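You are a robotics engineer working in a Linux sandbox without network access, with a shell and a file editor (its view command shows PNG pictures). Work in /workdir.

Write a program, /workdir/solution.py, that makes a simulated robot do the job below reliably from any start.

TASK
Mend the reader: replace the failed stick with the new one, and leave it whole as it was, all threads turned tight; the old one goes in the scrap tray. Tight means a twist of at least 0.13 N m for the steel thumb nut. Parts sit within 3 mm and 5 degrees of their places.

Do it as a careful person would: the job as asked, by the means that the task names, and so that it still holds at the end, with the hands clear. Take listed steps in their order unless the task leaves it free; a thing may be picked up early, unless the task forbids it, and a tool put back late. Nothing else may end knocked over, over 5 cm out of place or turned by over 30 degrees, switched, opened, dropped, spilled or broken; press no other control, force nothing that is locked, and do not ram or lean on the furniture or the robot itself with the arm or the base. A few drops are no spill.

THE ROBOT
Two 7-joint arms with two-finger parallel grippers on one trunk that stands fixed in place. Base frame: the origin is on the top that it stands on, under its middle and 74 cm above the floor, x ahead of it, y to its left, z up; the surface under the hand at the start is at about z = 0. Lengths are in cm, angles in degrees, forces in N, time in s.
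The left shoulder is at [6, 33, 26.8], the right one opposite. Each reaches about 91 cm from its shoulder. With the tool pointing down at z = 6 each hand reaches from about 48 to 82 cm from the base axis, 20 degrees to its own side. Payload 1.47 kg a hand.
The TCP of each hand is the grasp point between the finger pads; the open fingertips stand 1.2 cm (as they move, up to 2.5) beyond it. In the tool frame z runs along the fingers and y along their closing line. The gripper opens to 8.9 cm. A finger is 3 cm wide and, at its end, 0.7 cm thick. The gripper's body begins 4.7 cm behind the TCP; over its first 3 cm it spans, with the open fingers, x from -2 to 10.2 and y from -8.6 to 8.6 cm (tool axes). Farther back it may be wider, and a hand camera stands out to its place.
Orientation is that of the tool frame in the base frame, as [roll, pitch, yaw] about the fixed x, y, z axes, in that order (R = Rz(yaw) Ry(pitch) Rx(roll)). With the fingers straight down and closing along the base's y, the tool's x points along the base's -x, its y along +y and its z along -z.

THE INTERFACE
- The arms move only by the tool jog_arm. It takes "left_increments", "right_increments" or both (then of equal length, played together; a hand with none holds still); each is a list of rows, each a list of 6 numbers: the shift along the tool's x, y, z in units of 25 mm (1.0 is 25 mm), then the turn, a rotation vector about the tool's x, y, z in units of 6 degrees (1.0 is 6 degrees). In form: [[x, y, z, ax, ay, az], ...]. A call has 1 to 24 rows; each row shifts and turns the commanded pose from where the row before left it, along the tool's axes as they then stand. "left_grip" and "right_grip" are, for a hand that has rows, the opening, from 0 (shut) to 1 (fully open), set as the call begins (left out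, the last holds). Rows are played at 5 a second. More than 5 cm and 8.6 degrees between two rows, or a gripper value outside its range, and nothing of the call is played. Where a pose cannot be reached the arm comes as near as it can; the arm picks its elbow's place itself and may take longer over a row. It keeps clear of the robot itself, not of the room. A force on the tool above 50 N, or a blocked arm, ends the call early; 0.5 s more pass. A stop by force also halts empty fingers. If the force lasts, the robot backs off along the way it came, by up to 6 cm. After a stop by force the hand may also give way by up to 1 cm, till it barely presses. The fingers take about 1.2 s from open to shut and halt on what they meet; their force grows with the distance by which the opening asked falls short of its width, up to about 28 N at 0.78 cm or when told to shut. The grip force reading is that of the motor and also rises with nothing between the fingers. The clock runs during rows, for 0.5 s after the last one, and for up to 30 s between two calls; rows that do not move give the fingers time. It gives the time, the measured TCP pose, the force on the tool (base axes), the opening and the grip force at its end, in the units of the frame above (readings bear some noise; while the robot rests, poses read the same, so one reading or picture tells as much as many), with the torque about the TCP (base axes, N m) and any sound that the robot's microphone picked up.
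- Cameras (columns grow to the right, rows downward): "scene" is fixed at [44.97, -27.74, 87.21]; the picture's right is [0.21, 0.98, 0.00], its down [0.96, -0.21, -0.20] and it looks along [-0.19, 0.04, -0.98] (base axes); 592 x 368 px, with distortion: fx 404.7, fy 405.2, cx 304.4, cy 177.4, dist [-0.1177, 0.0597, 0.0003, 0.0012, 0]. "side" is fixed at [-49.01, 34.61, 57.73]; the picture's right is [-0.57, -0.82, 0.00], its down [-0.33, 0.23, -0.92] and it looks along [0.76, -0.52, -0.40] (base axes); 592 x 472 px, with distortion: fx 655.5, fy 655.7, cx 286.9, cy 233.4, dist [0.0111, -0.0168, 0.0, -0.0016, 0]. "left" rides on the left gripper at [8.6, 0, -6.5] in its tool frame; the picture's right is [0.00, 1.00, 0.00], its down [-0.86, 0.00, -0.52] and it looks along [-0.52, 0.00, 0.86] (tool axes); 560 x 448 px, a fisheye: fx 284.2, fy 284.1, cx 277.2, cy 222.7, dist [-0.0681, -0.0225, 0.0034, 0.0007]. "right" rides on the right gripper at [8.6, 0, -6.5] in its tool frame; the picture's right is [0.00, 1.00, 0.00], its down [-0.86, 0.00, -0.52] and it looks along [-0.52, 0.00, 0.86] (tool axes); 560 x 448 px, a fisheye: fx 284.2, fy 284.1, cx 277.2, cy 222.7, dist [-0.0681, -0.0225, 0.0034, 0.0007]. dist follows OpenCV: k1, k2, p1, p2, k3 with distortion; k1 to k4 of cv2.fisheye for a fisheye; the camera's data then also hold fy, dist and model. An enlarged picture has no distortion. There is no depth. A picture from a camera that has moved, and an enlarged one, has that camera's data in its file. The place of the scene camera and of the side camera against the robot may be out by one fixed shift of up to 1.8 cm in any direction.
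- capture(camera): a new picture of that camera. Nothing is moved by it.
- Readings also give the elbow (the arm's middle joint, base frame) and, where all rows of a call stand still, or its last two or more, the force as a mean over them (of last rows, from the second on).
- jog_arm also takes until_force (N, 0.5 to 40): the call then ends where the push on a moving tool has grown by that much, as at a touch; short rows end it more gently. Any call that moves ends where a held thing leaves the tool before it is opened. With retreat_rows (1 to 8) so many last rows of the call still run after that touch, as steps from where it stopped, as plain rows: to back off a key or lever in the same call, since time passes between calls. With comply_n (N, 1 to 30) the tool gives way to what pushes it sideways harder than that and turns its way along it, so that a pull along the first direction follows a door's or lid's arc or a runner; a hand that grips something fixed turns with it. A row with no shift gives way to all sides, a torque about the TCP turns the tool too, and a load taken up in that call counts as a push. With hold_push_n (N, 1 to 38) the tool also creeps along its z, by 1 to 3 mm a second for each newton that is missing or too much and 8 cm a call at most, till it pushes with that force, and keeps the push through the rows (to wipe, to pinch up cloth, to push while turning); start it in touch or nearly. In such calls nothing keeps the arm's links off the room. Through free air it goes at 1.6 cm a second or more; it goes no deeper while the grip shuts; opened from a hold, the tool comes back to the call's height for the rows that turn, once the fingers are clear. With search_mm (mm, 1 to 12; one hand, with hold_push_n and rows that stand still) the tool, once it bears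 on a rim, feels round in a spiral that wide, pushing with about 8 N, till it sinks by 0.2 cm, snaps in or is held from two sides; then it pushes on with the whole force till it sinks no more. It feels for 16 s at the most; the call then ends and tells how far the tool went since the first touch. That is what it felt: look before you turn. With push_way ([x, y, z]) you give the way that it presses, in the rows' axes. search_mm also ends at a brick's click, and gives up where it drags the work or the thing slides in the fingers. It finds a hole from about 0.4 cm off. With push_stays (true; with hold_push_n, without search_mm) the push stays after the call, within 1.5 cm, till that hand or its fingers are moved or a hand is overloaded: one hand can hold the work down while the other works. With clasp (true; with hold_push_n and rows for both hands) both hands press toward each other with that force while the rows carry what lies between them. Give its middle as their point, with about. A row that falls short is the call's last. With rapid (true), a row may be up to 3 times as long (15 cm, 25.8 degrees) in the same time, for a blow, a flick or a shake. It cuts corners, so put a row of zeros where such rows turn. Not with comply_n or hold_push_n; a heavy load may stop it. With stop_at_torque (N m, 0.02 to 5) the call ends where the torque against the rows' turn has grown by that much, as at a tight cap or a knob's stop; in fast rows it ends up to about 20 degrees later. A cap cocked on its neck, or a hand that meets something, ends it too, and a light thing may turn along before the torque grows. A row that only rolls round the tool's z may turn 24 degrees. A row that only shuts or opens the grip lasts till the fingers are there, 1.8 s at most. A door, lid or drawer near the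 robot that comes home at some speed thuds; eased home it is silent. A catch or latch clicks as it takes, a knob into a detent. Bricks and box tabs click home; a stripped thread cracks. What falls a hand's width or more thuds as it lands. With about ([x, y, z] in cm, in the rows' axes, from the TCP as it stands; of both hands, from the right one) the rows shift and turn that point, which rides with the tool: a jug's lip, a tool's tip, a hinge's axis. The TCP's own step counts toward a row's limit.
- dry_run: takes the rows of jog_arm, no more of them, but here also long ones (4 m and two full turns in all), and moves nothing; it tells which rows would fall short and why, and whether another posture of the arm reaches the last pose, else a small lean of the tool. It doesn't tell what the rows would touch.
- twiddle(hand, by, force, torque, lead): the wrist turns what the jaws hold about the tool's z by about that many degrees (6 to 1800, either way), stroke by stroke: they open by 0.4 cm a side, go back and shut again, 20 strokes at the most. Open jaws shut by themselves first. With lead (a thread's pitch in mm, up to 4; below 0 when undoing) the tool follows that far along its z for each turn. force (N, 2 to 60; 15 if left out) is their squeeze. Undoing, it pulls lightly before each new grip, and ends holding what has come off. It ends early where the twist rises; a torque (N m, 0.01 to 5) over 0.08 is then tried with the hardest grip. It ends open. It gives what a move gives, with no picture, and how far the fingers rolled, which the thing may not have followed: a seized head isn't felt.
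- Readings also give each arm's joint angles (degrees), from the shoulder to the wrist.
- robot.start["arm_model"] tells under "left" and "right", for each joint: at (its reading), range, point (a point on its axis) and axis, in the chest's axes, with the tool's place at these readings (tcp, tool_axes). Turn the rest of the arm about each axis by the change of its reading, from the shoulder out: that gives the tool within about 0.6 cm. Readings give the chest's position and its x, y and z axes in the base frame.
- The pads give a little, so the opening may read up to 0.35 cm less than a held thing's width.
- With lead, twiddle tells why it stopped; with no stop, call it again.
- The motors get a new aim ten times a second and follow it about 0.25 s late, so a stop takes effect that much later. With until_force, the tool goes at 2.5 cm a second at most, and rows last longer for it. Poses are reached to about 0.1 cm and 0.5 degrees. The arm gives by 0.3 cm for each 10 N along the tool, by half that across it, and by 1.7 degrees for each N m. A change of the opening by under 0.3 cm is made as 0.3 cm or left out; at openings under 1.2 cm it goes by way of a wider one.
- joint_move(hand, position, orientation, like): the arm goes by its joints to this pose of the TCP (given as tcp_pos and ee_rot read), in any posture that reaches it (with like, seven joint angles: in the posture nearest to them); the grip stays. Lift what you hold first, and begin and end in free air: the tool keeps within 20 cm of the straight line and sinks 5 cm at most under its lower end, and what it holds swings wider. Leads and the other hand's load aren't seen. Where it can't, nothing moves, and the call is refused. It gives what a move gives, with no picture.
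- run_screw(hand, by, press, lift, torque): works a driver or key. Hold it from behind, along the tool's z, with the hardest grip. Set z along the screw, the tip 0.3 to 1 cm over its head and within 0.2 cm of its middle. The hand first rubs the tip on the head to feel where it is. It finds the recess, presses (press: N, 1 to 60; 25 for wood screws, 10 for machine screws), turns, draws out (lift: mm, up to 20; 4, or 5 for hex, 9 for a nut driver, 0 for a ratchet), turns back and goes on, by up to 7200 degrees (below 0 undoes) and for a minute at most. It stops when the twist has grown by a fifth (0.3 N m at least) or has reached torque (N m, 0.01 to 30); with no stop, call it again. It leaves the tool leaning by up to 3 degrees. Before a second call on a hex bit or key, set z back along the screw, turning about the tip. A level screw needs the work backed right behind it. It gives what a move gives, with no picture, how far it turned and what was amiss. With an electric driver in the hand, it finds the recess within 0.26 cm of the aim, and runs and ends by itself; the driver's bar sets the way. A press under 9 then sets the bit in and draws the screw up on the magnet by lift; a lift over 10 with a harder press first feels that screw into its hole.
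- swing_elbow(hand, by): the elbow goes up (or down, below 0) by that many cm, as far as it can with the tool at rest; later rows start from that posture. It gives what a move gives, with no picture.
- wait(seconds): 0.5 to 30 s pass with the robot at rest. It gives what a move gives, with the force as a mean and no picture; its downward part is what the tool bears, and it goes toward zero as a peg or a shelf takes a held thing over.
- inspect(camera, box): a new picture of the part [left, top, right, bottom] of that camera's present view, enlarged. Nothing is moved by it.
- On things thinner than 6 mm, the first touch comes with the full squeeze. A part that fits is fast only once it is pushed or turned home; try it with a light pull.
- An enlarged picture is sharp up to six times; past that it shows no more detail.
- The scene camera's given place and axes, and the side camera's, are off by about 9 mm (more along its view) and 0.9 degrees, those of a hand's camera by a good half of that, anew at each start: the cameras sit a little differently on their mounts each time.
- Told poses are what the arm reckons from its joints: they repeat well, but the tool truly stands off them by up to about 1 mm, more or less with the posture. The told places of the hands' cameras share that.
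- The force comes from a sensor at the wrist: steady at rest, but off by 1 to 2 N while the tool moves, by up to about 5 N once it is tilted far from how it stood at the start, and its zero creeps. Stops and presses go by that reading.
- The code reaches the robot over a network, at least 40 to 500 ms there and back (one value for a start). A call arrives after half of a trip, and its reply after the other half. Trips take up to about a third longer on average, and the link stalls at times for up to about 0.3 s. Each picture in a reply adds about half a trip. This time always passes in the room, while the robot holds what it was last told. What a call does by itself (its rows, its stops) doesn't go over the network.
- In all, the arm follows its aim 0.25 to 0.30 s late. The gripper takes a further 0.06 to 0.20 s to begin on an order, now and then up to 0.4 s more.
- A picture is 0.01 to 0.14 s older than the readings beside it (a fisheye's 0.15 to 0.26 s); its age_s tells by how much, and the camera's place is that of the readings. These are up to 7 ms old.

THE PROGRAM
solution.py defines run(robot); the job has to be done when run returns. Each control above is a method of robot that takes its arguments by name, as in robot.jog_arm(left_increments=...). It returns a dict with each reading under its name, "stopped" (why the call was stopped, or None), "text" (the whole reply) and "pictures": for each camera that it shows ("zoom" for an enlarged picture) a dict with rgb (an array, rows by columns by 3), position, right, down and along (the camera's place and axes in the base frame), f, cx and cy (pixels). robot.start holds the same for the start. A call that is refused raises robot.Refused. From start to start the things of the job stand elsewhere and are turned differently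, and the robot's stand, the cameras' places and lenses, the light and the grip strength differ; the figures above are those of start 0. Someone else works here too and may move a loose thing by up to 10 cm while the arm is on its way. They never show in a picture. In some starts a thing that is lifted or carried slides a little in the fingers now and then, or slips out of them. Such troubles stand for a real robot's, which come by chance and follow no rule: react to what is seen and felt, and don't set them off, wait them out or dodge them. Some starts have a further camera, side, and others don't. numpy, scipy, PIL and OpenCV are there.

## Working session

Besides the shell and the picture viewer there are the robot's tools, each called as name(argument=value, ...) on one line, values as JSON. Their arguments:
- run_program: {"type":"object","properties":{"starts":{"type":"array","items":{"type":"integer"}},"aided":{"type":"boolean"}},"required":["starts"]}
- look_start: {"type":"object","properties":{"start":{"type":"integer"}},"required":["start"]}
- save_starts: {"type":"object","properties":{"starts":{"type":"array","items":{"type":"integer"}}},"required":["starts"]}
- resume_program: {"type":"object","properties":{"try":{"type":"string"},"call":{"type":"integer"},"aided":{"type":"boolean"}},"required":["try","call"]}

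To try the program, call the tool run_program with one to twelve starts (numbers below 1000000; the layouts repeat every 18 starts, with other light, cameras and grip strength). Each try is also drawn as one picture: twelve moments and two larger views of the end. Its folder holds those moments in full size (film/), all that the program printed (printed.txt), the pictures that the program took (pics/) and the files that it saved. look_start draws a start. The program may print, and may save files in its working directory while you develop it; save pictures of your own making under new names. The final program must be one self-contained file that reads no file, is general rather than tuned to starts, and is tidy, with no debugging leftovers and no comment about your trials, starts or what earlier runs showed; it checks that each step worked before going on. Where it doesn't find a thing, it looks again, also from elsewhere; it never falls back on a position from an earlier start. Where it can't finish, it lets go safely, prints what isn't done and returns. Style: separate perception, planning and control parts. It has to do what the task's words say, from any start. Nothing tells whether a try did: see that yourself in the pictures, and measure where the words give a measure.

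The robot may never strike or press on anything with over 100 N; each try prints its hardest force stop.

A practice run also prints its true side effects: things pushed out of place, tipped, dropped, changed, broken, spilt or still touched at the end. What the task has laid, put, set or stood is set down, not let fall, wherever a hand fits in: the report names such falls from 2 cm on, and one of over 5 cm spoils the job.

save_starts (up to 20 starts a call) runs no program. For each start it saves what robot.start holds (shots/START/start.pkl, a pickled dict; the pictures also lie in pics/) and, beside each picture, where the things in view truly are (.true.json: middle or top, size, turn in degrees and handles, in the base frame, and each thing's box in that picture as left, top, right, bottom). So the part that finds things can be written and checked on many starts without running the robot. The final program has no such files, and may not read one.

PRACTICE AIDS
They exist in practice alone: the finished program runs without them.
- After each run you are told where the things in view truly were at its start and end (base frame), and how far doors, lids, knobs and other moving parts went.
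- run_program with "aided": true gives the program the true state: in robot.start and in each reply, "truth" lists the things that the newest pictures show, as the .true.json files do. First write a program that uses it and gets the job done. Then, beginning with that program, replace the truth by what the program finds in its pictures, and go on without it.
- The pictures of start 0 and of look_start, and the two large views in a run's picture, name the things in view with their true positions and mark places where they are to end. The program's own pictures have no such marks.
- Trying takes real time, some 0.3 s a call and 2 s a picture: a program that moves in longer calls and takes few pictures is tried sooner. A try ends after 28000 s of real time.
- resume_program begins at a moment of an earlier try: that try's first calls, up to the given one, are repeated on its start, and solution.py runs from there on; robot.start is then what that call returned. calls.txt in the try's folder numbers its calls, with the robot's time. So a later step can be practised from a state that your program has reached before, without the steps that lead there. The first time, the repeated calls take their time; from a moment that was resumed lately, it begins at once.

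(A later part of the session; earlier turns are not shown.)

run_program(starts=[225,243,234,227,226,228,229,230,232,233,235,236], aided=true)

```text
start 225: the program ran to its end; ended at 2086 s after 1042 calls; force stops 0; side effects: none; picture: runs/063_start225/film.png
truly, at the start (base frame, cm): reader base middle [22.1, -12.9, 2.0], turned -52.0 degrees; heat sink middle [22.1, -12.9, 3.1], turned -52.0 degrees; fan hood middle [22.1, -12.9, 3.8], turned -52.0 degrees; new stick middle [10.5, -22.9, 0.4], turned -8.0 degrees; steel thumb nut middle [17.1, -6.6, 3.5], turned -52.0 degrees; steel thumb nut middle [27.0, -19.2, 3.5], turned -52.0 degrees; scrap tray top [25.0, -33.3, 0.4], turned -90.0 degrees; reader leaflet middle [47.3, -21.8, 13.3], turned -78.0 degrees; side panel middle [37.1, 16.7, 5.8], turned -90.0 degrees; side panel middle [33.5, 16.7, 5.8], turned -90.0 degrees; red thumb nut middle [23.5, 8.2, 0.6], turned -90.0 degrees; side panel holder middle [35.0, 16.7, 0.8], turned -90.0 degrees; red thumb nut middle [23.5, 13.7, 0.6], turned -90.0 degrees; backup cell middle [14.5, 9.2, 2.5], turned -90.0 degrees; red thumb nut middle [23.5, 19.2, 0.6], turned -90.0 degrees; case fan middle [15.5, 15.7, 2.9], turned -90.0 degrees
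truly, at the end (base frame, cm): reader base middle [22.1, -12.8, 2.0], turned -52.0 degrees; heat sink middle [22.1, -12.8, 3.1], turned -52.0 degrees; fan hood middle [22.1, -12.8, 3.8], turned -52.0 degrees; new stick middle [22.3, -13.1, 1.8], turned 38.0 degrees; steel thumb nut middle [17.2, -6.5, 3.5], turned 38.0 degrees; steel thumb nut middle [27.0, -19.1, 3.5], turned 10.0 degrees; failed stick middle [25.0, -33.6, 0.8], turned 180.0 degrees; scrap tray top [25.0, -33.4, 0.4], turned -90.0 degrees
== 0 [0 0s] find the reader, the new stick and the tray
== 1 [62 133s] take the first nut off
== 2 [188 346s] take the second nut off
== 3 [313 545s] take the hood off
== 4 [329 572s] take the heat sink off
== 5 [357 638s] look into the reader
== 6 [360 643s] pull the plug
== 7 [398 726s] put the plug aside
== 8 [411 748s] draw the old stick from its socket
== 9 [457 835s] put the old stick in the tray
[468 860s] Trouble: the old stick slipped out of the fingers; looking for it.
[508 971s] Trouble: the old stick slipped out of the fingers; looking for it.
== 10 [589 1207s] lay the new stick in
[602 1227s] Trouble: the new stick slipped out of the fingers; looking for it.
[634 1339s] Trouble: the new stick had to be put down as it hung in the fingers; looking for it.
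== 11 [660 1401s] push the new stick home
== 12 [708 1491s] push the plug in
== 13 [737 1540s] put the heat sink on
== 14 [761 1595s] put the hood on
== 15 [786 1647s] put the first nut on
== 16 [808 1679s] tighten the first nut
== 17 [917 1864s] put the second nut on
== 18 [935 1892s] tighten the second nut
== 19 [1037 2070s] check the work
[1042 2086s] The reader is mended.
END calls 1042 sim 2086 real 3299 cpu 298

start 243: the program ran to its end; ended at 3554 s after 1210 calls; force stops 1, the hardest at 88 N; side effects: none; picture: runs/063_start243/film.png
truly, at the start (base frame, cm): reader base middle [22.1, -12.9, 2.0], turned -52.0 degrees; heat sink middle [22.1, -12.9, 3.1], turned -52.0 degrees; fan hood middle [22.1, -12.9, 3.8], turned -52.0 degrees; new stick middle [10.5, -22.9, 0.4], turned -8.0 degrees; steel thumb nut middle [17.1, -6.6, 3.5], turned -52.0 degrees; steel thumb nut middle [27.0, -19.2, 3.5], turned -52.0 degrees; scrap tray top [25.0, -33.3, 0.4], turned -90.0 degrees; reader leaflet middle [47.3, -21.9, 13.3], turned -78.0 degrees; side panel middle [37.1, 16.7, 5.8], turned -90.0 degrees; side panel middle [33.5, 16.7, 5.8], turned -90.0 degrees; side panel holder middle [35.0, 16.7, 0.8], turned -90.0 degrees; red thumb nut middle [23.5, 8.2, 0.6], turned -90.0 degrees; red thumb nut middle [23.5, 13.7, 0.6], turned -90.0 degrees; red thumb nut middle [23.5, 19.2, 0.6], turned -90.0 degrees; backup cell middle [14.5, 9.2, 2.5], turned -90.0 degrees; scrap tray middle [25.0, -33.3, 1.1], turned -90.0 degrees
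truly, at the end (base frame, cm): reader base middle [22.0, -12.8, 2.0], turned -52.0 degrees; heat sink middle [24.5, 1.7, 0.9], turned -37.0 degrees; fan hood middle [48.6, 13.6, 1.2], turned 68.0 degrees; new stick middle [10.2, -21.3, 1.1], turned -71.0 degrees; retaining plug middle [33.4, -25.5, 1.3], turned 8.0 degrees; steel thumb nut middle [33.4, -25.4, 0.6], turned -82.0 degrees; steel thumb nut middle [8.1, -12.0, 0.6], turned 39.0 degrees; failed stick middle [25.0, -33.0, 0.8], turned 0.0 degrees; scrap tray top [25.0, -33.3, 0.4], turned -90.0 degrees
== 0 [0 0s] find the reader, the new stick and the tray
== 1 [57 129s] take the first nut off
== 2 [183 376s] take the second nut off
== 3 [307 608s] take the hood off
== 4 [329 674s] take the heat sink off
== 5 [352 734s] look into the reader
== 6 [356 742s] pull the plug
== 7 [397 841s] put the plug aside
== 8 [406 858s] draw the old stick from its socket
== 9 [453 958s] put the old stick in the tray
== 10 [474 1007s] lay the new stick in
[490 1041s] Trouble: the new stick slipped out of the fingers; looking for it.
[731 1832s] Trouble: the new stick is nowhere to be seen; beginning the step again.
== 10 [732 1865s] lay the new stick in
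[761 1910s] Trouble: the new stick is not where it was; looking for it.
[959 2611s] Trouble: the new stick is nowhere to be seen; beginning the step again.
== 10 [960 2636s] lay the new stick in
[987 2674s] Trouble: the new stick is not where it was; looking for it.
[1204 3518s] Could not lay the new stick in: the new stick is nowhere to be seen.
[1210 3554s] Not done: lay the new stick in; push the new stick home; push the plug in; put the heat sink on; put the hood on; put the first nut on; tighten the first nut; put the second nut on; tighten the second nut; check the work.
END calls 1210 sim 3554 real 5376 cpu 1576

start 234: the program ran to its end; ended at 2563 s after 1149 calls; force stops 0; side effects: none; picture: runs/063_start234/film.png
truly, at the start (base frame, cm): reader base middle [30.0, -15.5, 2.0], turned -44.0 degrees; heat sink middle [30.0, -15.5, 3.1], turned -44.0 degrees; fan hood middle [30.0, -15.5, 3.8], turned -44.0 degrees; new stick middle [17.3, -32.2, 0.4], turned 3.0 degrees; steel thumb nut middle [24.2, -10.0, 3.5], turned -44.0 degrees; steel thumb nut middle [35.8, -21.0, 3.5], turned -44.0 degrees; failed stick middle [30.2, -15.8, 1.8], turned 46.0 degrees; scrap tray top [31.2, -35.6, 0.4], turned 91.0 degrees; reader leaflet middle [58.5, -18.2, 13.3], turned -76.0 degrees; red thumb nut middle [33.5, 8.2, 0.6], turned -90.0 degrees; side panel middle [43.5, 16.7, 5.8], turned -90.0 degrees; side panel middle [47.1, 16.7, 5.8], turned -90.0 degrees; backup cell middle [24.5, 9.2, 2.5], turned -90.0 degrees; red thumb nut middle [33.5, 13.7, 0.6], turned -90.0 degrees; scrap tray middle [31.2, -35.6, 1.1], turned 91.0 degrees; case fan middle [25.5, 15.7, 2.9], turned -90.0 degrees
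truly, at the end (base frame, cm): reader base middle [30.1, -15.4, 2.0], turned -44.0 degrees; heat sink middle [30.1, -15.4, 3.1], turned -44.0 degrees; fan hood middle [30.2, -15.5, 3.8], turned -44.0 degrees; new stick middle [30.3, -15.6, 1.8], turned 46.0 degrees; steel thumb nut middle [24.3, -9.9, 3.5], turned 49.0 degrees; steel thumb nut middle [35.9, -21.0, 3.5], turned -137.0 degrees; failed stick middle [31.2, -35.8, 0.8], turned -179.0 degrees; scrap tray top [31.2, -35.6, 0.4], turned 91.0 degrees
== 0 [0 0s] find the reader, the new stick and the tray
== 1 [79 174s] take the first nut off
== 2 [210 427s] take the second nut off
== 3 [334 648s] take the hood off
== 4 [355 699s] take the heat sink off
== 5 [371 730s] look into the reader
== 6 [374 733s] pull the plug
== 7 [408 815s] put the plug aside
== 8 [417 830s] draw the old stick from its socket
== 9 [464 924s] put the old stick in the tray
== 10 [492 969s] lay the new stick in
[492 969s] Trouble: no hand reaches there; trying another way.
[492 969s] Trouble: no hand reaches there; trying another way.
[531 1091s] Trouble: the new stick slipped out of the fingers; looking for it.
[644 1470s] Trouble: the new stick had to be put down as it hung in the fingers; looking for it.
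== 11 [723 1698s] push the new stick home
== 12 [766 1789s] push the plug in
== 13 [793 1838s] put the heat sink on
== 14 [811 1872s] put the hood on
[833 1935s] Trouble: the hood had to be put down as it hung in the fingers; looking for it.
== 15 [887 2058s] put the first nut on
== 16 [909 2093s] tighten the first nut
== 17 [1017 2300s] put the second nut on
== 18 [1039 2339s] tighten the second nut
== 19 [1144 2543s] check the work
[1149 2562s] The reader is mended.
END calls 1149 sim 2562 real 3687 cpu 383

start 227: the program ran to its end; ended at 2128 s after 1035 calls; force stops 0; side effects: none; picture: runs/063_start227/film.png
truly, at the start (base frame, cm): reader base middle [24.2, -6.5, 2.0], turned -87.0 degrees; heat sink middle [24.2, -6.5, 3.1], turned -87.0 degrees; fan hood middle [24.2, -6.5, 3.8], turned -87.0 degrees; new stick middle [11.3, -13.2, 0.4], turned -18.0 degrees; steel thumb nut middle [23.8, 1.5, 3.5], turned -87.0 degrees; steel thumb nut middle [24.6, -14.4, 3.5], turned -87.0 degrees; scrap tray top [35.7, -22.7, 0.4], turned 111.0 degrees; side panel middle [43.5, 21.7, 5.8], turned -90.0 degrees; red thumb nut middle [33.5, 13.2, 0.6], turned -90.0 degrees; side panel middle [47.1, 21.7, 5.8], turned -90.0 degrees; backup cell middle [24.5, 14.2, 2.5], turned -90.0 degrees; red thumb nut middle [33.5, 18.7, 0.6], turned -90.0 degrees; case fan middle [25.5, 20.7, 2.9], turned -90.0 degrees; side panel holder middle [45.0, 21.7, 0.8], turned -90.0 degrees; dust filter middle [25.5, 24.1, 4.0], turned -90.0 degrees; reader leaflet middle [61.4, -14.4, 13.3], turned -78.0 degrees
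truly, at the end (base frame, cm): reader base middle [24.2, -6.2, 2.0], turned -88.0 degrees; heat sink middle [24.2, -6.2, 3.1], turned -88.0 degrees; fan hood middle [24.2, -6.2, 3.8], turned -88.0 degrees; new stick middle [24.2, -6.6, 1.8], turned 2.0 degrees; retaining plug middle [24.0, -2.0, 1.8], turned -98.0 degrees; steel thumb nut middle [23.9, 1.8, 3.5], turned -27.0 degrees; steel thumb nut middle [24.5, -14.2, 3.5], turned 145.0 degrees; failed stick middle [35.6, -22.4, 0.8], turned -158.0 degrees; scrap tray top [35.7, -22.7, 0.4], turned 111.0 degrees
== 0 [0 0s] find the reader, the new stick and the tray
== 1 [59 124s] take the first nut off
== 2 [185 351s] take the second nut off
== 3 [309 570s] take the hood off
== 4 [325 602s] take the heat sink off
== 5 [341 633s] look into the reader
== 6 [344 637s] pull the plug
== 7 [387 739s] put the plug aside
== 8 [401 766s] draw the old stick from its socket
== 9 [444 852s] put the old stick in the tray
== 10 [463 888s] lay the new stick in
[481 935s] Trouble: the new stick slipped out of the fingers; looking for it.
== 11 [585 1236s] push the new stick home
== 12 [623 1306s] push the plug in
[639 1342s] Trouble: the plug had to be put down as it hung in the fingers; looking for it.
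[684 1436s] Trouble: the plug had to be put down as it hung in the fingers; looking for it.
== 13 [740 1550s] put the heat sink on
== 14 [759 1584s] put the hood on
== 15 [779 1625s] put the first nut on
== 16 [799 1662s] tighten the first nut
== 17 [904 1869s] put the second nut on
== 18 [927 1923s] tighten the second nut
== 19 [1030 2112s] check the work
[1035 2128s] The reader is mended.
END calls 1035 sim 2128 real 3329 cpu 250

start 226: the program ran to its end; ended at 1621 s after 887 calls; force stops 0; side effects: none; picture: runs/063_start226/film.png
truly, at the start (base frame, cm): reader base middle [21.5, 2.7, 2.0], turned -88.0 degrees; heat sink middle [21.5, 2.7, 3.1], turned -88.0 degrees; fan hood middle [21.5, 2.7, 3.8], turned -88.0 degrees; new stick middle [27.9, -12.6, 0.4], turned 3.0 degrees; steel thumb nut middle [21.2, 10.7, 3.5], turned -88.0 degrees; steel thumb nut middle [21.7, -5.3, 3.5], turned -88.0 degrees; scrap tray top [35.0, -23.3, 0.4], turned -90.0 degrees; side panel middle [43.5, 26.7, 5.8], turned -90.0 degrees; side panel middle [47.1, 26.7, 5.8], turned -90.0 degrees; side panel holder middle [45.0, 26.7, 0.8], turned -90.0 degrees; red thumb nut middle [33.5, 18.2, 0.6], turned -90.0 degrees; scrap tray middle [35.0, -23.3, 1.1], turned -90.0 degrees; red thumb nut middle [33.5, 23.7, 0.6], turned -90.0 degrees; reader leaflet middle [61.2, -15.5, 13.3], turned -86.0 degrees; red thumb nut middle [33.5, 29.2, 0.6], turned -90.0 degrees; backup cell middle [24.5, 19.2, 2.5], turned -90.0 degrees
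truly, at the end (base frame, cm): reader base middle [21.5, 2.6, 2.0], turned -88.0 degrees; heat sink middle [21.5, 2.5, 3.1], turned -88.0 degrees; fan hood middle [21.4, 2.7, 3.8], turned -89.0 degrees; new stick middle [21.5, 2.2, 1.8], turned 2.0 degrees; steel thumb nut middle [21.3, 10.6, 3.5], turned 32.0 degrees; steel thumb nut middle [21.7, -5.4, 3.5], turned 20.0 degrees; failed stick middle [35.1, -22.9, 0.8], turned 0.0 degrees; scrap tray top [35.0, -23.3, 0.4], turned -90.0 degrees
== 0 [0 0s] find the reader, the new stick and the tray
== 1 [52 108s] take the first nut off
[175 316s] Trouble: the first nut slipped out of the fingers; looking for it.
== 2 [215 383s] take the second nut off
== 3 [339 582s] take the hood off
== 4 [354 610s] take the heat sink off
== 5 [369 638s] look into the reader
== 6 [372 641s] pull the plug
== 7 [407 717s] put the plug aside
== 8 [424 754s] draw the old stick from its socket
== 9 [471 843s] put the old stick in the tray
== 10 [490 874s] lay the new stick in
== 11 [508 902s] push the new stick home
== 12 [557 996s] push the plug in
== 13 [586 1046s] put the heat sink on
== 14 [604 1076s] put the hood on
== 15 [636 1154s] put the first nut on
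== 16 [659 1192s] tighten the first nut
== 17 [761 1386s] put the second nut on
== 18 [779 1415s] tighten the second nut
== 19 [882 1605s] check the work
[887 1621s] The reader is mended.
END calls 887 sim 1621 real 2397 cpu 93

start 228: the program ran to its end; ended at 1629 s after 868 calls; force stops 0; side effects: none; picture: runs/063_start228/film.png
truly, at the start (base frame, cm): reader base middle [32.8, -4.5, 2.0], turned -50.0 degrees; heat sink middle [32.8, -4.5, 3.1], turned -50.0 degrees; fan hood middle [32.8, -4.5, 3.8], turned -50.0 degrees; new stick middle [18.9, -10.0, 0.4], turned 26.0 degrees; steel thumb nut middle [27.7, 1.7, 3.5], turned -50.0 degrees; steel thumb nut middle [38.0, -10.6, 3.5], turned -50.0 degrees; scrap tray top [35.0, -23.3, 0.4], turned -90.0 degrees; side panel middle [43.5, 26.7, 5.8], turned -90.0 degrees; red thumb nut middle [33.5, 18.2, 0.6], turned -90.0 degrees; side panel middle [47.1, 26.7, 5.8], turned -90.0 degrees; scrap tray middle [35.0, -23.3, 1.1], turned -90.0 degrees; backup cell middle [24.5, 19.2, 2.5], turned -90.0 degrees; red thumb nut middle [33.5, 23.7, 0.6], turned -90.0 degrees; case fan middle [25.5, 25.7, 2.9], turned -90.0 degrees; reader leaflet middle [57.7, -14.8, 13.3], turned -96.0 degrees; side panel holder middle [45.0, 26.7, 0.8], turned -90.0 degrees
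truly, at the end (base frame, cm): reader base middle [32.8, -4.4, 2.0], turned -49.0 degrees; heat sink middle [32.7, -4.4, 3.1], turned -50.0 degrees; fan hood middle [32.7, -4.4, 3.8], turned -49.0 degrees; new stick middle [33.0, -4.7, 1.8], turned 41.0 degrees; retaining plug middle [30.0, -1.2, 1.8], turned -95.0 degrees; steel thumb nut middle [27.6, 1.7, 3.5], turned 130.0 degrees; steel thumb nut middle [38.0, -10.5, 3.5], turned 11.0 degrees; failed stick middle [35.0, -23.7, 0.8], turned 1.0 degrees; scrap tray top [35.0, -23.3, 0.4], turned -90.0 degrees
== 0 [0 0s] find the reader, the new stick and the tray
== 1 [52 108s] take the first nut off
== 2 [180 334s] take the second nut off
== 3 [304 539s] take the hood off
== 4 [320 571s] take the heat sink off
== 5 [336 601s] look into the reader
== 6 [339 605s] pull the plug
== 7 [376 685s] put the plug aside
[382 695s] Trouble: the plug slipped out of the fingers; looking for it.
== 8 [411 767s] draw the old stick from its socket
== 9 [456 861s] put the old stick in the tray
== 10 [474 891s] lay the new stick in
== 11 [491 921s] push the new stick home
== 12 [532 994s] push the plug in
== 13 [560 1046s] put the heat sink on
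== 14 [578 1079s] put the hood on
[595 1123s] Trouble: the hood had to be put down as it hung in the fingers; looking for it.
== 15 [621 1177s] put the first nut on
== 16 [639 1208s] tighten the first nut
== 17 [742 1398s] put the second nut on
== 18 [760 1426s] tighten the second nut
== 19 [863 1614s] check the work
[868 1629s] The reader is mended.
END calls 868 sim 1629 real 2479 cpu 100

start 229: the program ran to its end; ended at 1621 s after 780 calls; force stops 0; side effects: none; picture: runs/063_start229/film.png
truly, at the start (base frame, cm): reader base middle [25.6, -4.8, 2.0], turned -78.0 degrees; heat sink middle [25.6, -4.8, 3.1], turned -78.0 degrees; fan hood middle [25.6, -4.8, 3.8], turned -78.0 degrees; new stick middle [15.1, -23.6, 0.4], turned 29.0 degrees; steel thumb nut middle [24.0, 3.0, 3.5], turned -78.0 degrees; steel thumb nut middle [27.2, -12.6, 3.5], turned -78.0 degrees; scrap tray top [32.2, -21.7, 0.4], turned 10.0 degrees; side panel middle [42.1, 16.7, 5.8], turned -90.0 degrees; side panel middle [38.5, 16.7, 5.8], turned -90.0 degrees; reader leaflet middle [56.1, -21.5, 13.3], turned -88.0 degrees; scrap tray middle [32.2, -21.7, 1.1], turned 10.0 degrees; side panel holder middle [40.0, 16.7, 0.8], turned -90.0 degrees; red thumb nut middle [28.5, 8.2, 0.6], turned -90.0 degrees; red thumb nut middle [28.5, 13.7, 0.6], turned -90.0 degrees; red thumb nut middle [28.5, 19.2, 0.6], turned -90.0 degrees; backup cell middle [19.5, 9.2, 2.5], turned -90.0 degrees
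truly, at the end (base frame, cm): reader base middle [25.6, -4.7, 2.0], turned -78.0 degrees; heat sink middle [37.1, -2.2, 0.9], turned -63.0 degrees; fan hood middle [10.0, -11.3, 1.2], turned -123.0 degrees; new stick middle [25.6, -5.0, 1.8], turned 12.0 degrees; retaining plug middle [21.4, -10.2, 1.1], turned 160.0 degrees; steel thumb nut middle [20.6, -18.8, 0.6], turned 78.0 degrees; steel thumb nut middle [17.6, -12.8, 0.6], turned 75.0 degrees; failed stick middle [31.9, -21.7, 0.8], turned 100.0 degrees; scrap tray top [32.2, -21.7, 0.4], turned 10.0 degrees; scrap tray middle [32.2, -21.7, 1.1], turned 10.0 degrees; backup cell middle [19.5, 9.2, 2.5], turned -90.0 degrees; red thumb nut middle [28.5, 8.2, 0.6], turned -90.0 degrees; red thumb nut middle [28.5, 13.7, 0.6], turned -90.0 degrees; case fan middle [20.5, 15.7, 2.9], turned -90.0 degrees; dust filter middle [20.5, 19.1, 4.0], turned -90.0 degrees; red thumb nut middle [28.5, 19.2, 0.6], turned -90.0 degrees
== 0 [0 0s] find the reader, the new stick and the tray
== 1 [62 136s] take the first nut off
== 2 [188 352s] take the second nut off
== 3 [312 559s] take the hood off
== 4 [328 588s] take the heat sink off
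== 5 [344 618s] look into the reader
== 6 [347 621s] pull the plug
== 7 [386 717s] put the plug aside
== 8 [395 731s] draw the old stick from its socket
== 9 [447 830s] put the old stick in the tray
== 10 [468 873s] lay the new stick in
== 11 [489 918s] push the new stick home
== 12 [535 1009s] push the plug in
[548 1033s] Trouble: the plug slipped out of the fingers; looking for it.
[574 1120s] Trouble: the right arm falls short; trying another way.
[589 1144s] Trouble: the right arm finds no way back; beginning the step again.
== 12 [591 1146s] push the plug in
[655 1272s] Trouble: no hand reaches there; trying another way.
[671 1317s] Trouble: no hand reaches there; trying another way.
[699 1391s] Trouble: no hand reaches there; trying another way.
[715 1439s] Trouble: no hand reaches there; trying another way.
[731 1490s] Trouble: no hand reaches there; trying another way.
[746 1542s] Trouble: the right arm finds no way back; beginning the step again.
== 12 [748 1544s] push the plug in
[748 1544s] Trouble: no hand reaches there; trying another way.
[763 1595s] Could not push the plug in: the right arm finds no way back.
[780 1621s] Not done: push the plug in; put the heat sink on; put the hood on; put the first nut on; tighten the first nut; put the second nut on; tighten the second nut; check the work.
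END calls 780 sim 1621 real 2467 cpu 428

start 230: the program ran to its end; ended at 1589 s after 884 calls; force stops 0; side effects: none; picture: runs/063_start230/film.png
truly, at the start (base frame, cm): reader base middle [30.4, 2.1, 2.0], turned -106.0 degrees; heat sink middle [30.4, 2.1, 3.1], turned -106.0 degrees; fan hood middle [30.4, 2.1, 3.8], turned -106.0 degrees; new stick middle [20.7, -17.0, 0.4], turned 33.0 degrees; steel thumb nut middle [32.7, 9.8, 3.5], turned -106.0 degrees; steel thumb nut middle [28.2, -5.5, 3.5], turned -106.0 degrees; scrap tray top [30.0, -23.3, 0.4], turned -90.0 degrees; side panel middle [38.5, 26.7, 5.8], turned -90.0 degrees; reader leaflet middle [59.1, -7.6, 13.3], turned -85.0 degrees; side panel middle [42.1, 26.7, 5.8], turned -90.0 degrees; scrap tray middle [30.0, -23.3, 1.1], turned -90.0 degrees; red thumb nut middle [28.5, 18.2, 0.6], turned -90.0 degrees; side panel holder middle [40.0, 26.7, 0.8], turned -90.0 degrees; red thumb nut middle [28.5, 23.7, 0.6], turned -90.0 degrees; backup cell middle [19.5, 19.2, 2.5], turned -90.0 degrees; case fan middle [20.5, 25.7, 2.9], turned -90.0 degrees
truly, at the end (base frame, cm): reader base middle [30.5, 2.1, 2.0], turned -107.0 degrees; heat sink middle [30.5, 2.0, 3.1], turned -107.0 degrees; fan hood middle [30.5, 2.1, 3.8], turned -107.0 degrees; new stick middle [30.4, 1.8, 1.8], turned -17.0 degrees; steel thumb nut middle [32.9, 9.8, 3.5], turned -46.0 degrees; steel thumb nut middle [28.2, -5.5, 3.5], turned 15.0 degrees; failed stick middle [30.1, -23.4, 0.8], turned -180.0 degrees; scrap tray top [30.0, -23.3, 0.4], turned -90.0 degrees
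== 0 [0 0s] find the reader, the new stick and the tray
== 1 [52 104s] take the first nut off
== 2 [178 322s] take the second nut off
== 3 [302 526s] take the hood off
== 4 [318 553s] take the heat sink off
== 5 [334 581s] look into the reader
== 6 [337 584s] pull the plug
== 7 [376 663s] put the plug aside
== 8 [386 679s] draw the old stick from its socket
== 9 [434 766s] put the old stick in the tray
== 10 [453 798s] lay the new stick in
[466 819s] Trouble: the new stick slipped out of the fingers; looking for it.
== 11 [503 898s] push the new stick home
== 12 [547 986s] push the plug in
== 13 [577 1038s] put the heat sink on
== 14 [596 1071s] put the hood on
== 15 [631 1131s] put the first nut on
== 16 [650 1162s] tighten the first nut
== 17 [754 1354s] put the second nut on
== 18 [776 1388s] tighten the second nut
== 19 [879 1575s] check the work
[884 1589s] The reader is mended.
END calls 884 sim 1589 real 2455 cpu 103

start 232: the program ran to its end; ended at 1766 s after 885 calls; force stops 0; side effects: none; picture: runs/063_start232/film.png
truly, at the start (base frame, cm): reader base middle [32.4, -2.9, 2.0], turned -121.0 degrees; heat sink middle [32.4, -2.9, 3.1], turned -121.0 degrees; fan hood middle [32.4, -2.9, 3.8], turned -121.0 degrees; new stick middle [16.4, -21.3, 0.4], turned 38.0 degrees; steel thumb nut middle [36.6, 3.9, 3.5], turned -121.0 degrees; steel thumb nut middle [28.3, -9.7, 3.5], turned -121.0 degrees; scrap tray top [30.0, -23.3, 0.4], turned -90.0 degrees; side panel middle [38.5, 26.7, 5.8], turned -90.0 degrees; side panel middle [42.1, 26.7, 5.8], turned -90.0 degrees; scrap tray middle [30.0, -23.3, 1.1], turned -90.0 degrees; red thumb nut middle [28.5, 18.2, 0.6], turned -90.0 degrees; reader leaflet middle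 [57.1, -14.8, 13.3], turned -84.0 degrees; side panel holder middle [40.0, 26.7, 0.8], turned -90.0 degrees; red thumb nut middle [28.5, 23.7, 0.6], turned -90.0 degrees; backup cell middle [19.5, 19.2, 2.5], turned -90.0 degrees; case fan middle [20.5, 25.7, 2.9], turned -90.0 degrees
truly, at the end (base frame, cm): reader base middle [32.3, -3.0, 2.0], turned -121.0 degrees; heat sink middle [32.3, -3.1, 3.1], turned -121.0 degrees; fan hood middle [32.3, -2.9, 3.8], turned -121.0 degrees; new stick middle [32.1, -3.3, 1.8], turned -31.0 degrees; steel thumb nut middle [36.5, 3.8, 3.5], turned -74.0 degrees; steel thumb nut middle [28.1, -9.8, 3.5], turned -38.0 degrees; failed stick middle [30.0, -23.5, 0.8], turned 180.0 degrees; scrap tray top [30.0, -23.3, 0.4], turned -90.0 degrees
== 0 [0 0s] find the reader, the new stick and the tray
== 1 [62 147s] take the first nut off
== 2 [188 381s] take the second nut off
== 3 [312 604s] take the hood off
== 4 [328 638s] take the heat sink off
== 5 [344 670s] look into the reader
== 6 [347 674s] pull the plug
== 7 [384 762s] put the plug aside
== 8 [405 801s] draw the old stick from its socket
== 9 [452 898s] put the old stick in the tray
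== 10 [471 937s] lay the new stick in
== 11 [488 969s] push the new stick home
== 12 [534 1067s] push the plug in
== 13 [563 1120s] put the heat sink on
== 14 [581 1156s] put the hood on
== 15 [606 1214s] put the first nut on
== 16 [629 1254s] tighten the first nut
== 17 [732 1462s] put the second nut on
[745 1486s] Trouble: the second nut slipped out of the fingers; looking for it.
== 18 [775 1542s] tighten the second nut
== 19 [880 1749s] check the work
[885 1766s] The reader is mended.
END calls 885 sim 1766 real 2621 cpu 94

start 233: the program ran to its end; ended at 1830 s after 898 calls; force stops 0; side effects: none; picture: runs/063_start233/film.png
truly, at the start (base frame, cm): reader base middle [36.8, -5.4, 2.0], turned -69.0 degrees; heat sink middle [36.8, -5.4, 3.1], turned -69.0 degrees; fan hood middle [36.8, -5.4, 3.8], turned -69.0 degrees; new stick middle [22.9, -25.4, 0.4], turned 39.0 degrees; steel thumb nut middle [34.0, 2.1, 3.5], turned -69.0 degrees; steel thumb nut middle [39.6, -12.9, 3.5], turned -69.0 degrees; scrap tray top [19.3, -7.9, 0.4], turned 111.0 degrees; side panel middle [43.5, 21.7, 5.8], turned -90.0 degrees; side panel middle [47.1, 21.7, 5.8], turned -90.0 degrees; reader leaflet middle [60.9, -17.9, 13.3], turned -81.0 degrees; red thumb nut middle [33.5, 13.2, 0.6], turned -90.0 degrees; backup cell middle [24.5, 14.2, 2.5], turned -90.0 degrees; red thumb nut middle [33.5, 18.7, 0.6], turned -90.0 degrees; case fan middle [25.5, 20.7, 2.9], turned -90.0 degrees; side panel holder middle [45.0, 21.7, 0.8], turned -90.0 degrees; dust filter middle [25.5, 24.1, 4.0], turned -90.0 degrees
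truly, at the end (base frame, cm): reader base middle [36.8, -5.4, 2.0], turned -70.0 degrees; heat sink middle [36.7, -5.4, 3.1], turned -70.0 degrees; fan hood middle [36.8, -5.4, 3.8], turned -70.0 degrees; new stick middle [36.9, -5.7, 1.8], turned 20.0 degrees; retaining plug middle [35.3, -1.4, 1.8], turned 140.0 degrees; steel thumb nut middle [34.0, 2.1, 3.5], turned -8.0 degrees; steel thumb nut middle [39.5, -12.9, 3.5], turned -131.0 degrees; failed stick middle [19.2, -7.5, 0.8], turned -159.0 degrees; scrap tray top [19.3, -7.9, 0.4], turned 111.0 degrees
== 0 [0 0s] find the reader, the new stick and the tray
== 1 [52 114s] take the first nut off
== 2 [178 349s] take the second nut off
== 3 [302 571s] take the hood off
== 4 [318 604s] take the heat sink off
== 5 [334 635s] look into the reader
== 6 [337 639s] pull the plug
== 7 [371 715s] put the plug aside
== 8 [380 730s] draw the old stick from its socket
== 9 [429 824s] put the old stick in the tray
[442 849s] Trouble: the old stick slipped out of the fingers; looking for it.
== 10 [504 1030s] lay the new stick in
== 11 [526 1086s] push the new stick home
== 12 [571 1181s] push the plug in
== 13 [601 1240s] put the heat sink on
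== 14 [619 1276s] put the hood on
== 15 [641 1331s] put the first nut on
== 16 [660 1368s] tighten the first nut
== 17 [765 1570s] put the second nut on
== 18 [789 1615s] tighten the second nut
== 19 [893 1814s] check the work
[898 1830s] The reader is mended.
END calls 898 sim 1830 real 2741 cpu 153

start 235: the program ran to its end; ended at 1824 s after 970 calls; force stops 0; side effects: none; picture: runs/063_start235/film.png
truly, at the start (base frame, cm): reader base middle [32.9, -3.1, 2.0], turned -117.0 degrees; heat sink middle [32.9, -3.1, 3.1], turned -117.0 degrees; fan hood middle [32.9, -3.1, 3.8], turned -117.0 degrees; new stick middle [20.9, -22.6, 0.4], turned -9.0 degrees; steel thumb nut middle [36.5, 4.0, 3.5], turned -117.0 degrees; steel thumb nut middle [29.2, -10.2, 3.5], turned -117.0 degrees; scrap tray top [30.0, -23.3, 0.4], turned -90.0 degrees; side panel middle [42.1, 26.7, 5.8], turned -90.0 degrees; side panel middle [38.5, 26.7, 5.8], turned -90.0 degrees; reader leaflet middle [61.6, -15.6, 13.3], turned -91.0 degrees; side panel holder middle [40.0, 26.7, 0.8], turned -90.0 degrees; red thumb nut middle [28.5, 18.2, 0.6], turned -90.0 degrees; red thumb nut middle [28.5, 23.7, 0.6], turned -90.0 degrees; scrap tray middle [30.0, -23.3, 1.1], turned -90.0 degrees; red thumb nut middle [28.5, 29.2, 0.6], turned -90.0 degrees; backup cell middle [19.5, 19.2, 2.5], turned -90.0 degrees
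truly, at the end (base frame, cm): reader base middle [32.7, -3.3, 2.0], turned -117.0 degrees; heat sink middle [32.7, -3.2, 3.1], turned -117.0 degrees; fan hood middle [32.7, -3.2, 3.8], turned -117.0 degrees; new stick middle [32.5, -3.6, 1.8], turned -27.0 degrees; retaining plug middle [34.6, 0.5, 1.8], turned 165.0 degrees; steel thumb nut middle [36.3, 3.9, 3.5], turned 1.0 degrees; steel thumb nut middle [29.0, -10.4, 3.5], turned -24.0 degrees; failed stick middle [30.1, -22.9, 0.8], turned 180.0 degrees; scrap tray top [30.0, -23.3, 0.4], turned -90.0 degrees
== 0 [0 0s] find the reader, the new stick and the tray
== 1 [62 132s] take the first nut off
== 2 [188 338s] take the second nut off
== 3 [312 536s] take the hood off
== 4 [328 566s] take the heat sink off
== 5 [344 593s] look into the reader
== 6 [347 597s] pull the plug
== 7 [382 669s] put the plug aside
== 8 [396 696s] draw the old stick from its socket
== 9 [440 773s] put the old stick in the tray
== 10 [459 806s] lay the new stick in
[479 851s] Trouble: the new stick slipped out of the fingers; looking for it.
== 11 [576 1131s] push the new stick home
== 12 [622 1208s] push the plug in
== 13 [658 1272s] put the heat sink on
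[668 1290s] Trouble: the heat sink slipped out of the fingers; looking for it.
== 14 [695 1336s] put the hood on
== 15 [714 1369s] put the first nut on
== 16 [736 1406s] tighten the first nut
== 17 [841 1596s] put the second nut on
== 18 [863 1633s] tighten the second nut
== 19 [965 1809s] check the work
[970 1824s] The reader is mended.
END calls 970 sim 1824 real 2873 cpu 208

start 236: the program ran to its end; ended at 1700 s after 947 calls; force stops 0; side effects: none; picture: runs/063_start236/film.png
truly, at the start (base frame, cm): reader base middle [29.4, -1.4, 2.0], turned -131.0 degrees; heat sink middle [29.4, -1.4, 3.1], turned -131.0 degrees; fan hood middle [29.4, -1.4, 3.8], turned -131.0 degrees; new stick middle [13.7, -14.3, 0.4], turned 26.0 degrees; steel thumb nut middle [34.6, 4.6, 3.5], turned -131.0 degrees; steel thumb nut middle [24.2, -7.5, 3.5], turned -131.0 degrees; scrap tray top [30.0, -23.3, 0.4], turned -90.0 degrees; reader leaflet middle [59.4, -4.2, 13.3], turned -83.0 degrees; scrap tray middle [30.0, -23.3, 1.1], turned -90.0 degrees; side panel middle [38.5, 26.7, 5.8], turned -90.0 degrees; side panel middle [42.1, 26.7, 5.8], turned -90.0 degrees; red thumb nut middle [28.5, 18.2, 0.6], turned -90.0 degrees; red thumb nut middle [28.5, 23.7, 0.6], turned -90.0 degrees; side panel holder middle [40.0, 26.7, 0.8], turned -90.0 degrees; backup cell middle [19.5, 19.2, 2.5], turned -90.0 degrees; case fan middle [20.5, 25.7, 2.9], turned -90.0 degrees
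truly, at the end (base frame, cm): reader base middle [29.4, -1.6, 2.0], turned -130.0 degrees; heat sink middle [29.4, -1.7, 3.1], turned -130.0 degrees; fan hood middle [29.5, -1.7, 3.8], turned -130.0 degrees; new stick middle [29.2, -1.9, 1.8], turned -40.0 degrees; steel thumb nut middle [34.6, 4.5, 3.5], turned -78.0 degrees; steel thumb nut middle [24.3, -7.7, 3.5], turned -165.0 degrees; failed stick middle [30.2, -23.7, 0.8], turned 0.0 degrees; scrap tray top [30.0, -23.4, 0.4], turned -90.0 degrees
== 0 [0 0s] find the reader, the new stick and the tray
== 1 [53 103s] take the first nut off
== 2 [179 308s] take the second nut off
== 3 [303 501s] take the hood off
== 4 [318 528s] take the heat sink off
== 5 [334 556s] look into the reader
== 6 [337 560s] pull the plug
== 7 [376 649s] put the plug aside
[388 681s] Trouble: the plug had to be put down as it hung in the fingers; looking for it.
== 8 [463 851s] draw the old stick from its socket
== 9 [509 938s] put the old stick in the tray
== 10 [527 965s] lay the new stick in
== 11 [544 992s] push the new stick home
== 12 [591 1082s] push the plug in
== 13 [620 1126s] put the heat sink on
== 14 [638 1156s] put the hood on
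== 15 [660 1192s] put the first nut on
[685 1249s] Trouble: the first nut slipped out of the fingers; looking for it.
== 16 [718 1308s] tighten the first nut
== 17 [821 1480s] put the second nut on
== 18 [839 1507s] tighten the second nut
== 19 [942 1684s] check the work
[947 1700s] The reader is mended.
END calls 947 sim 1700 real 2558 cpu 135
```

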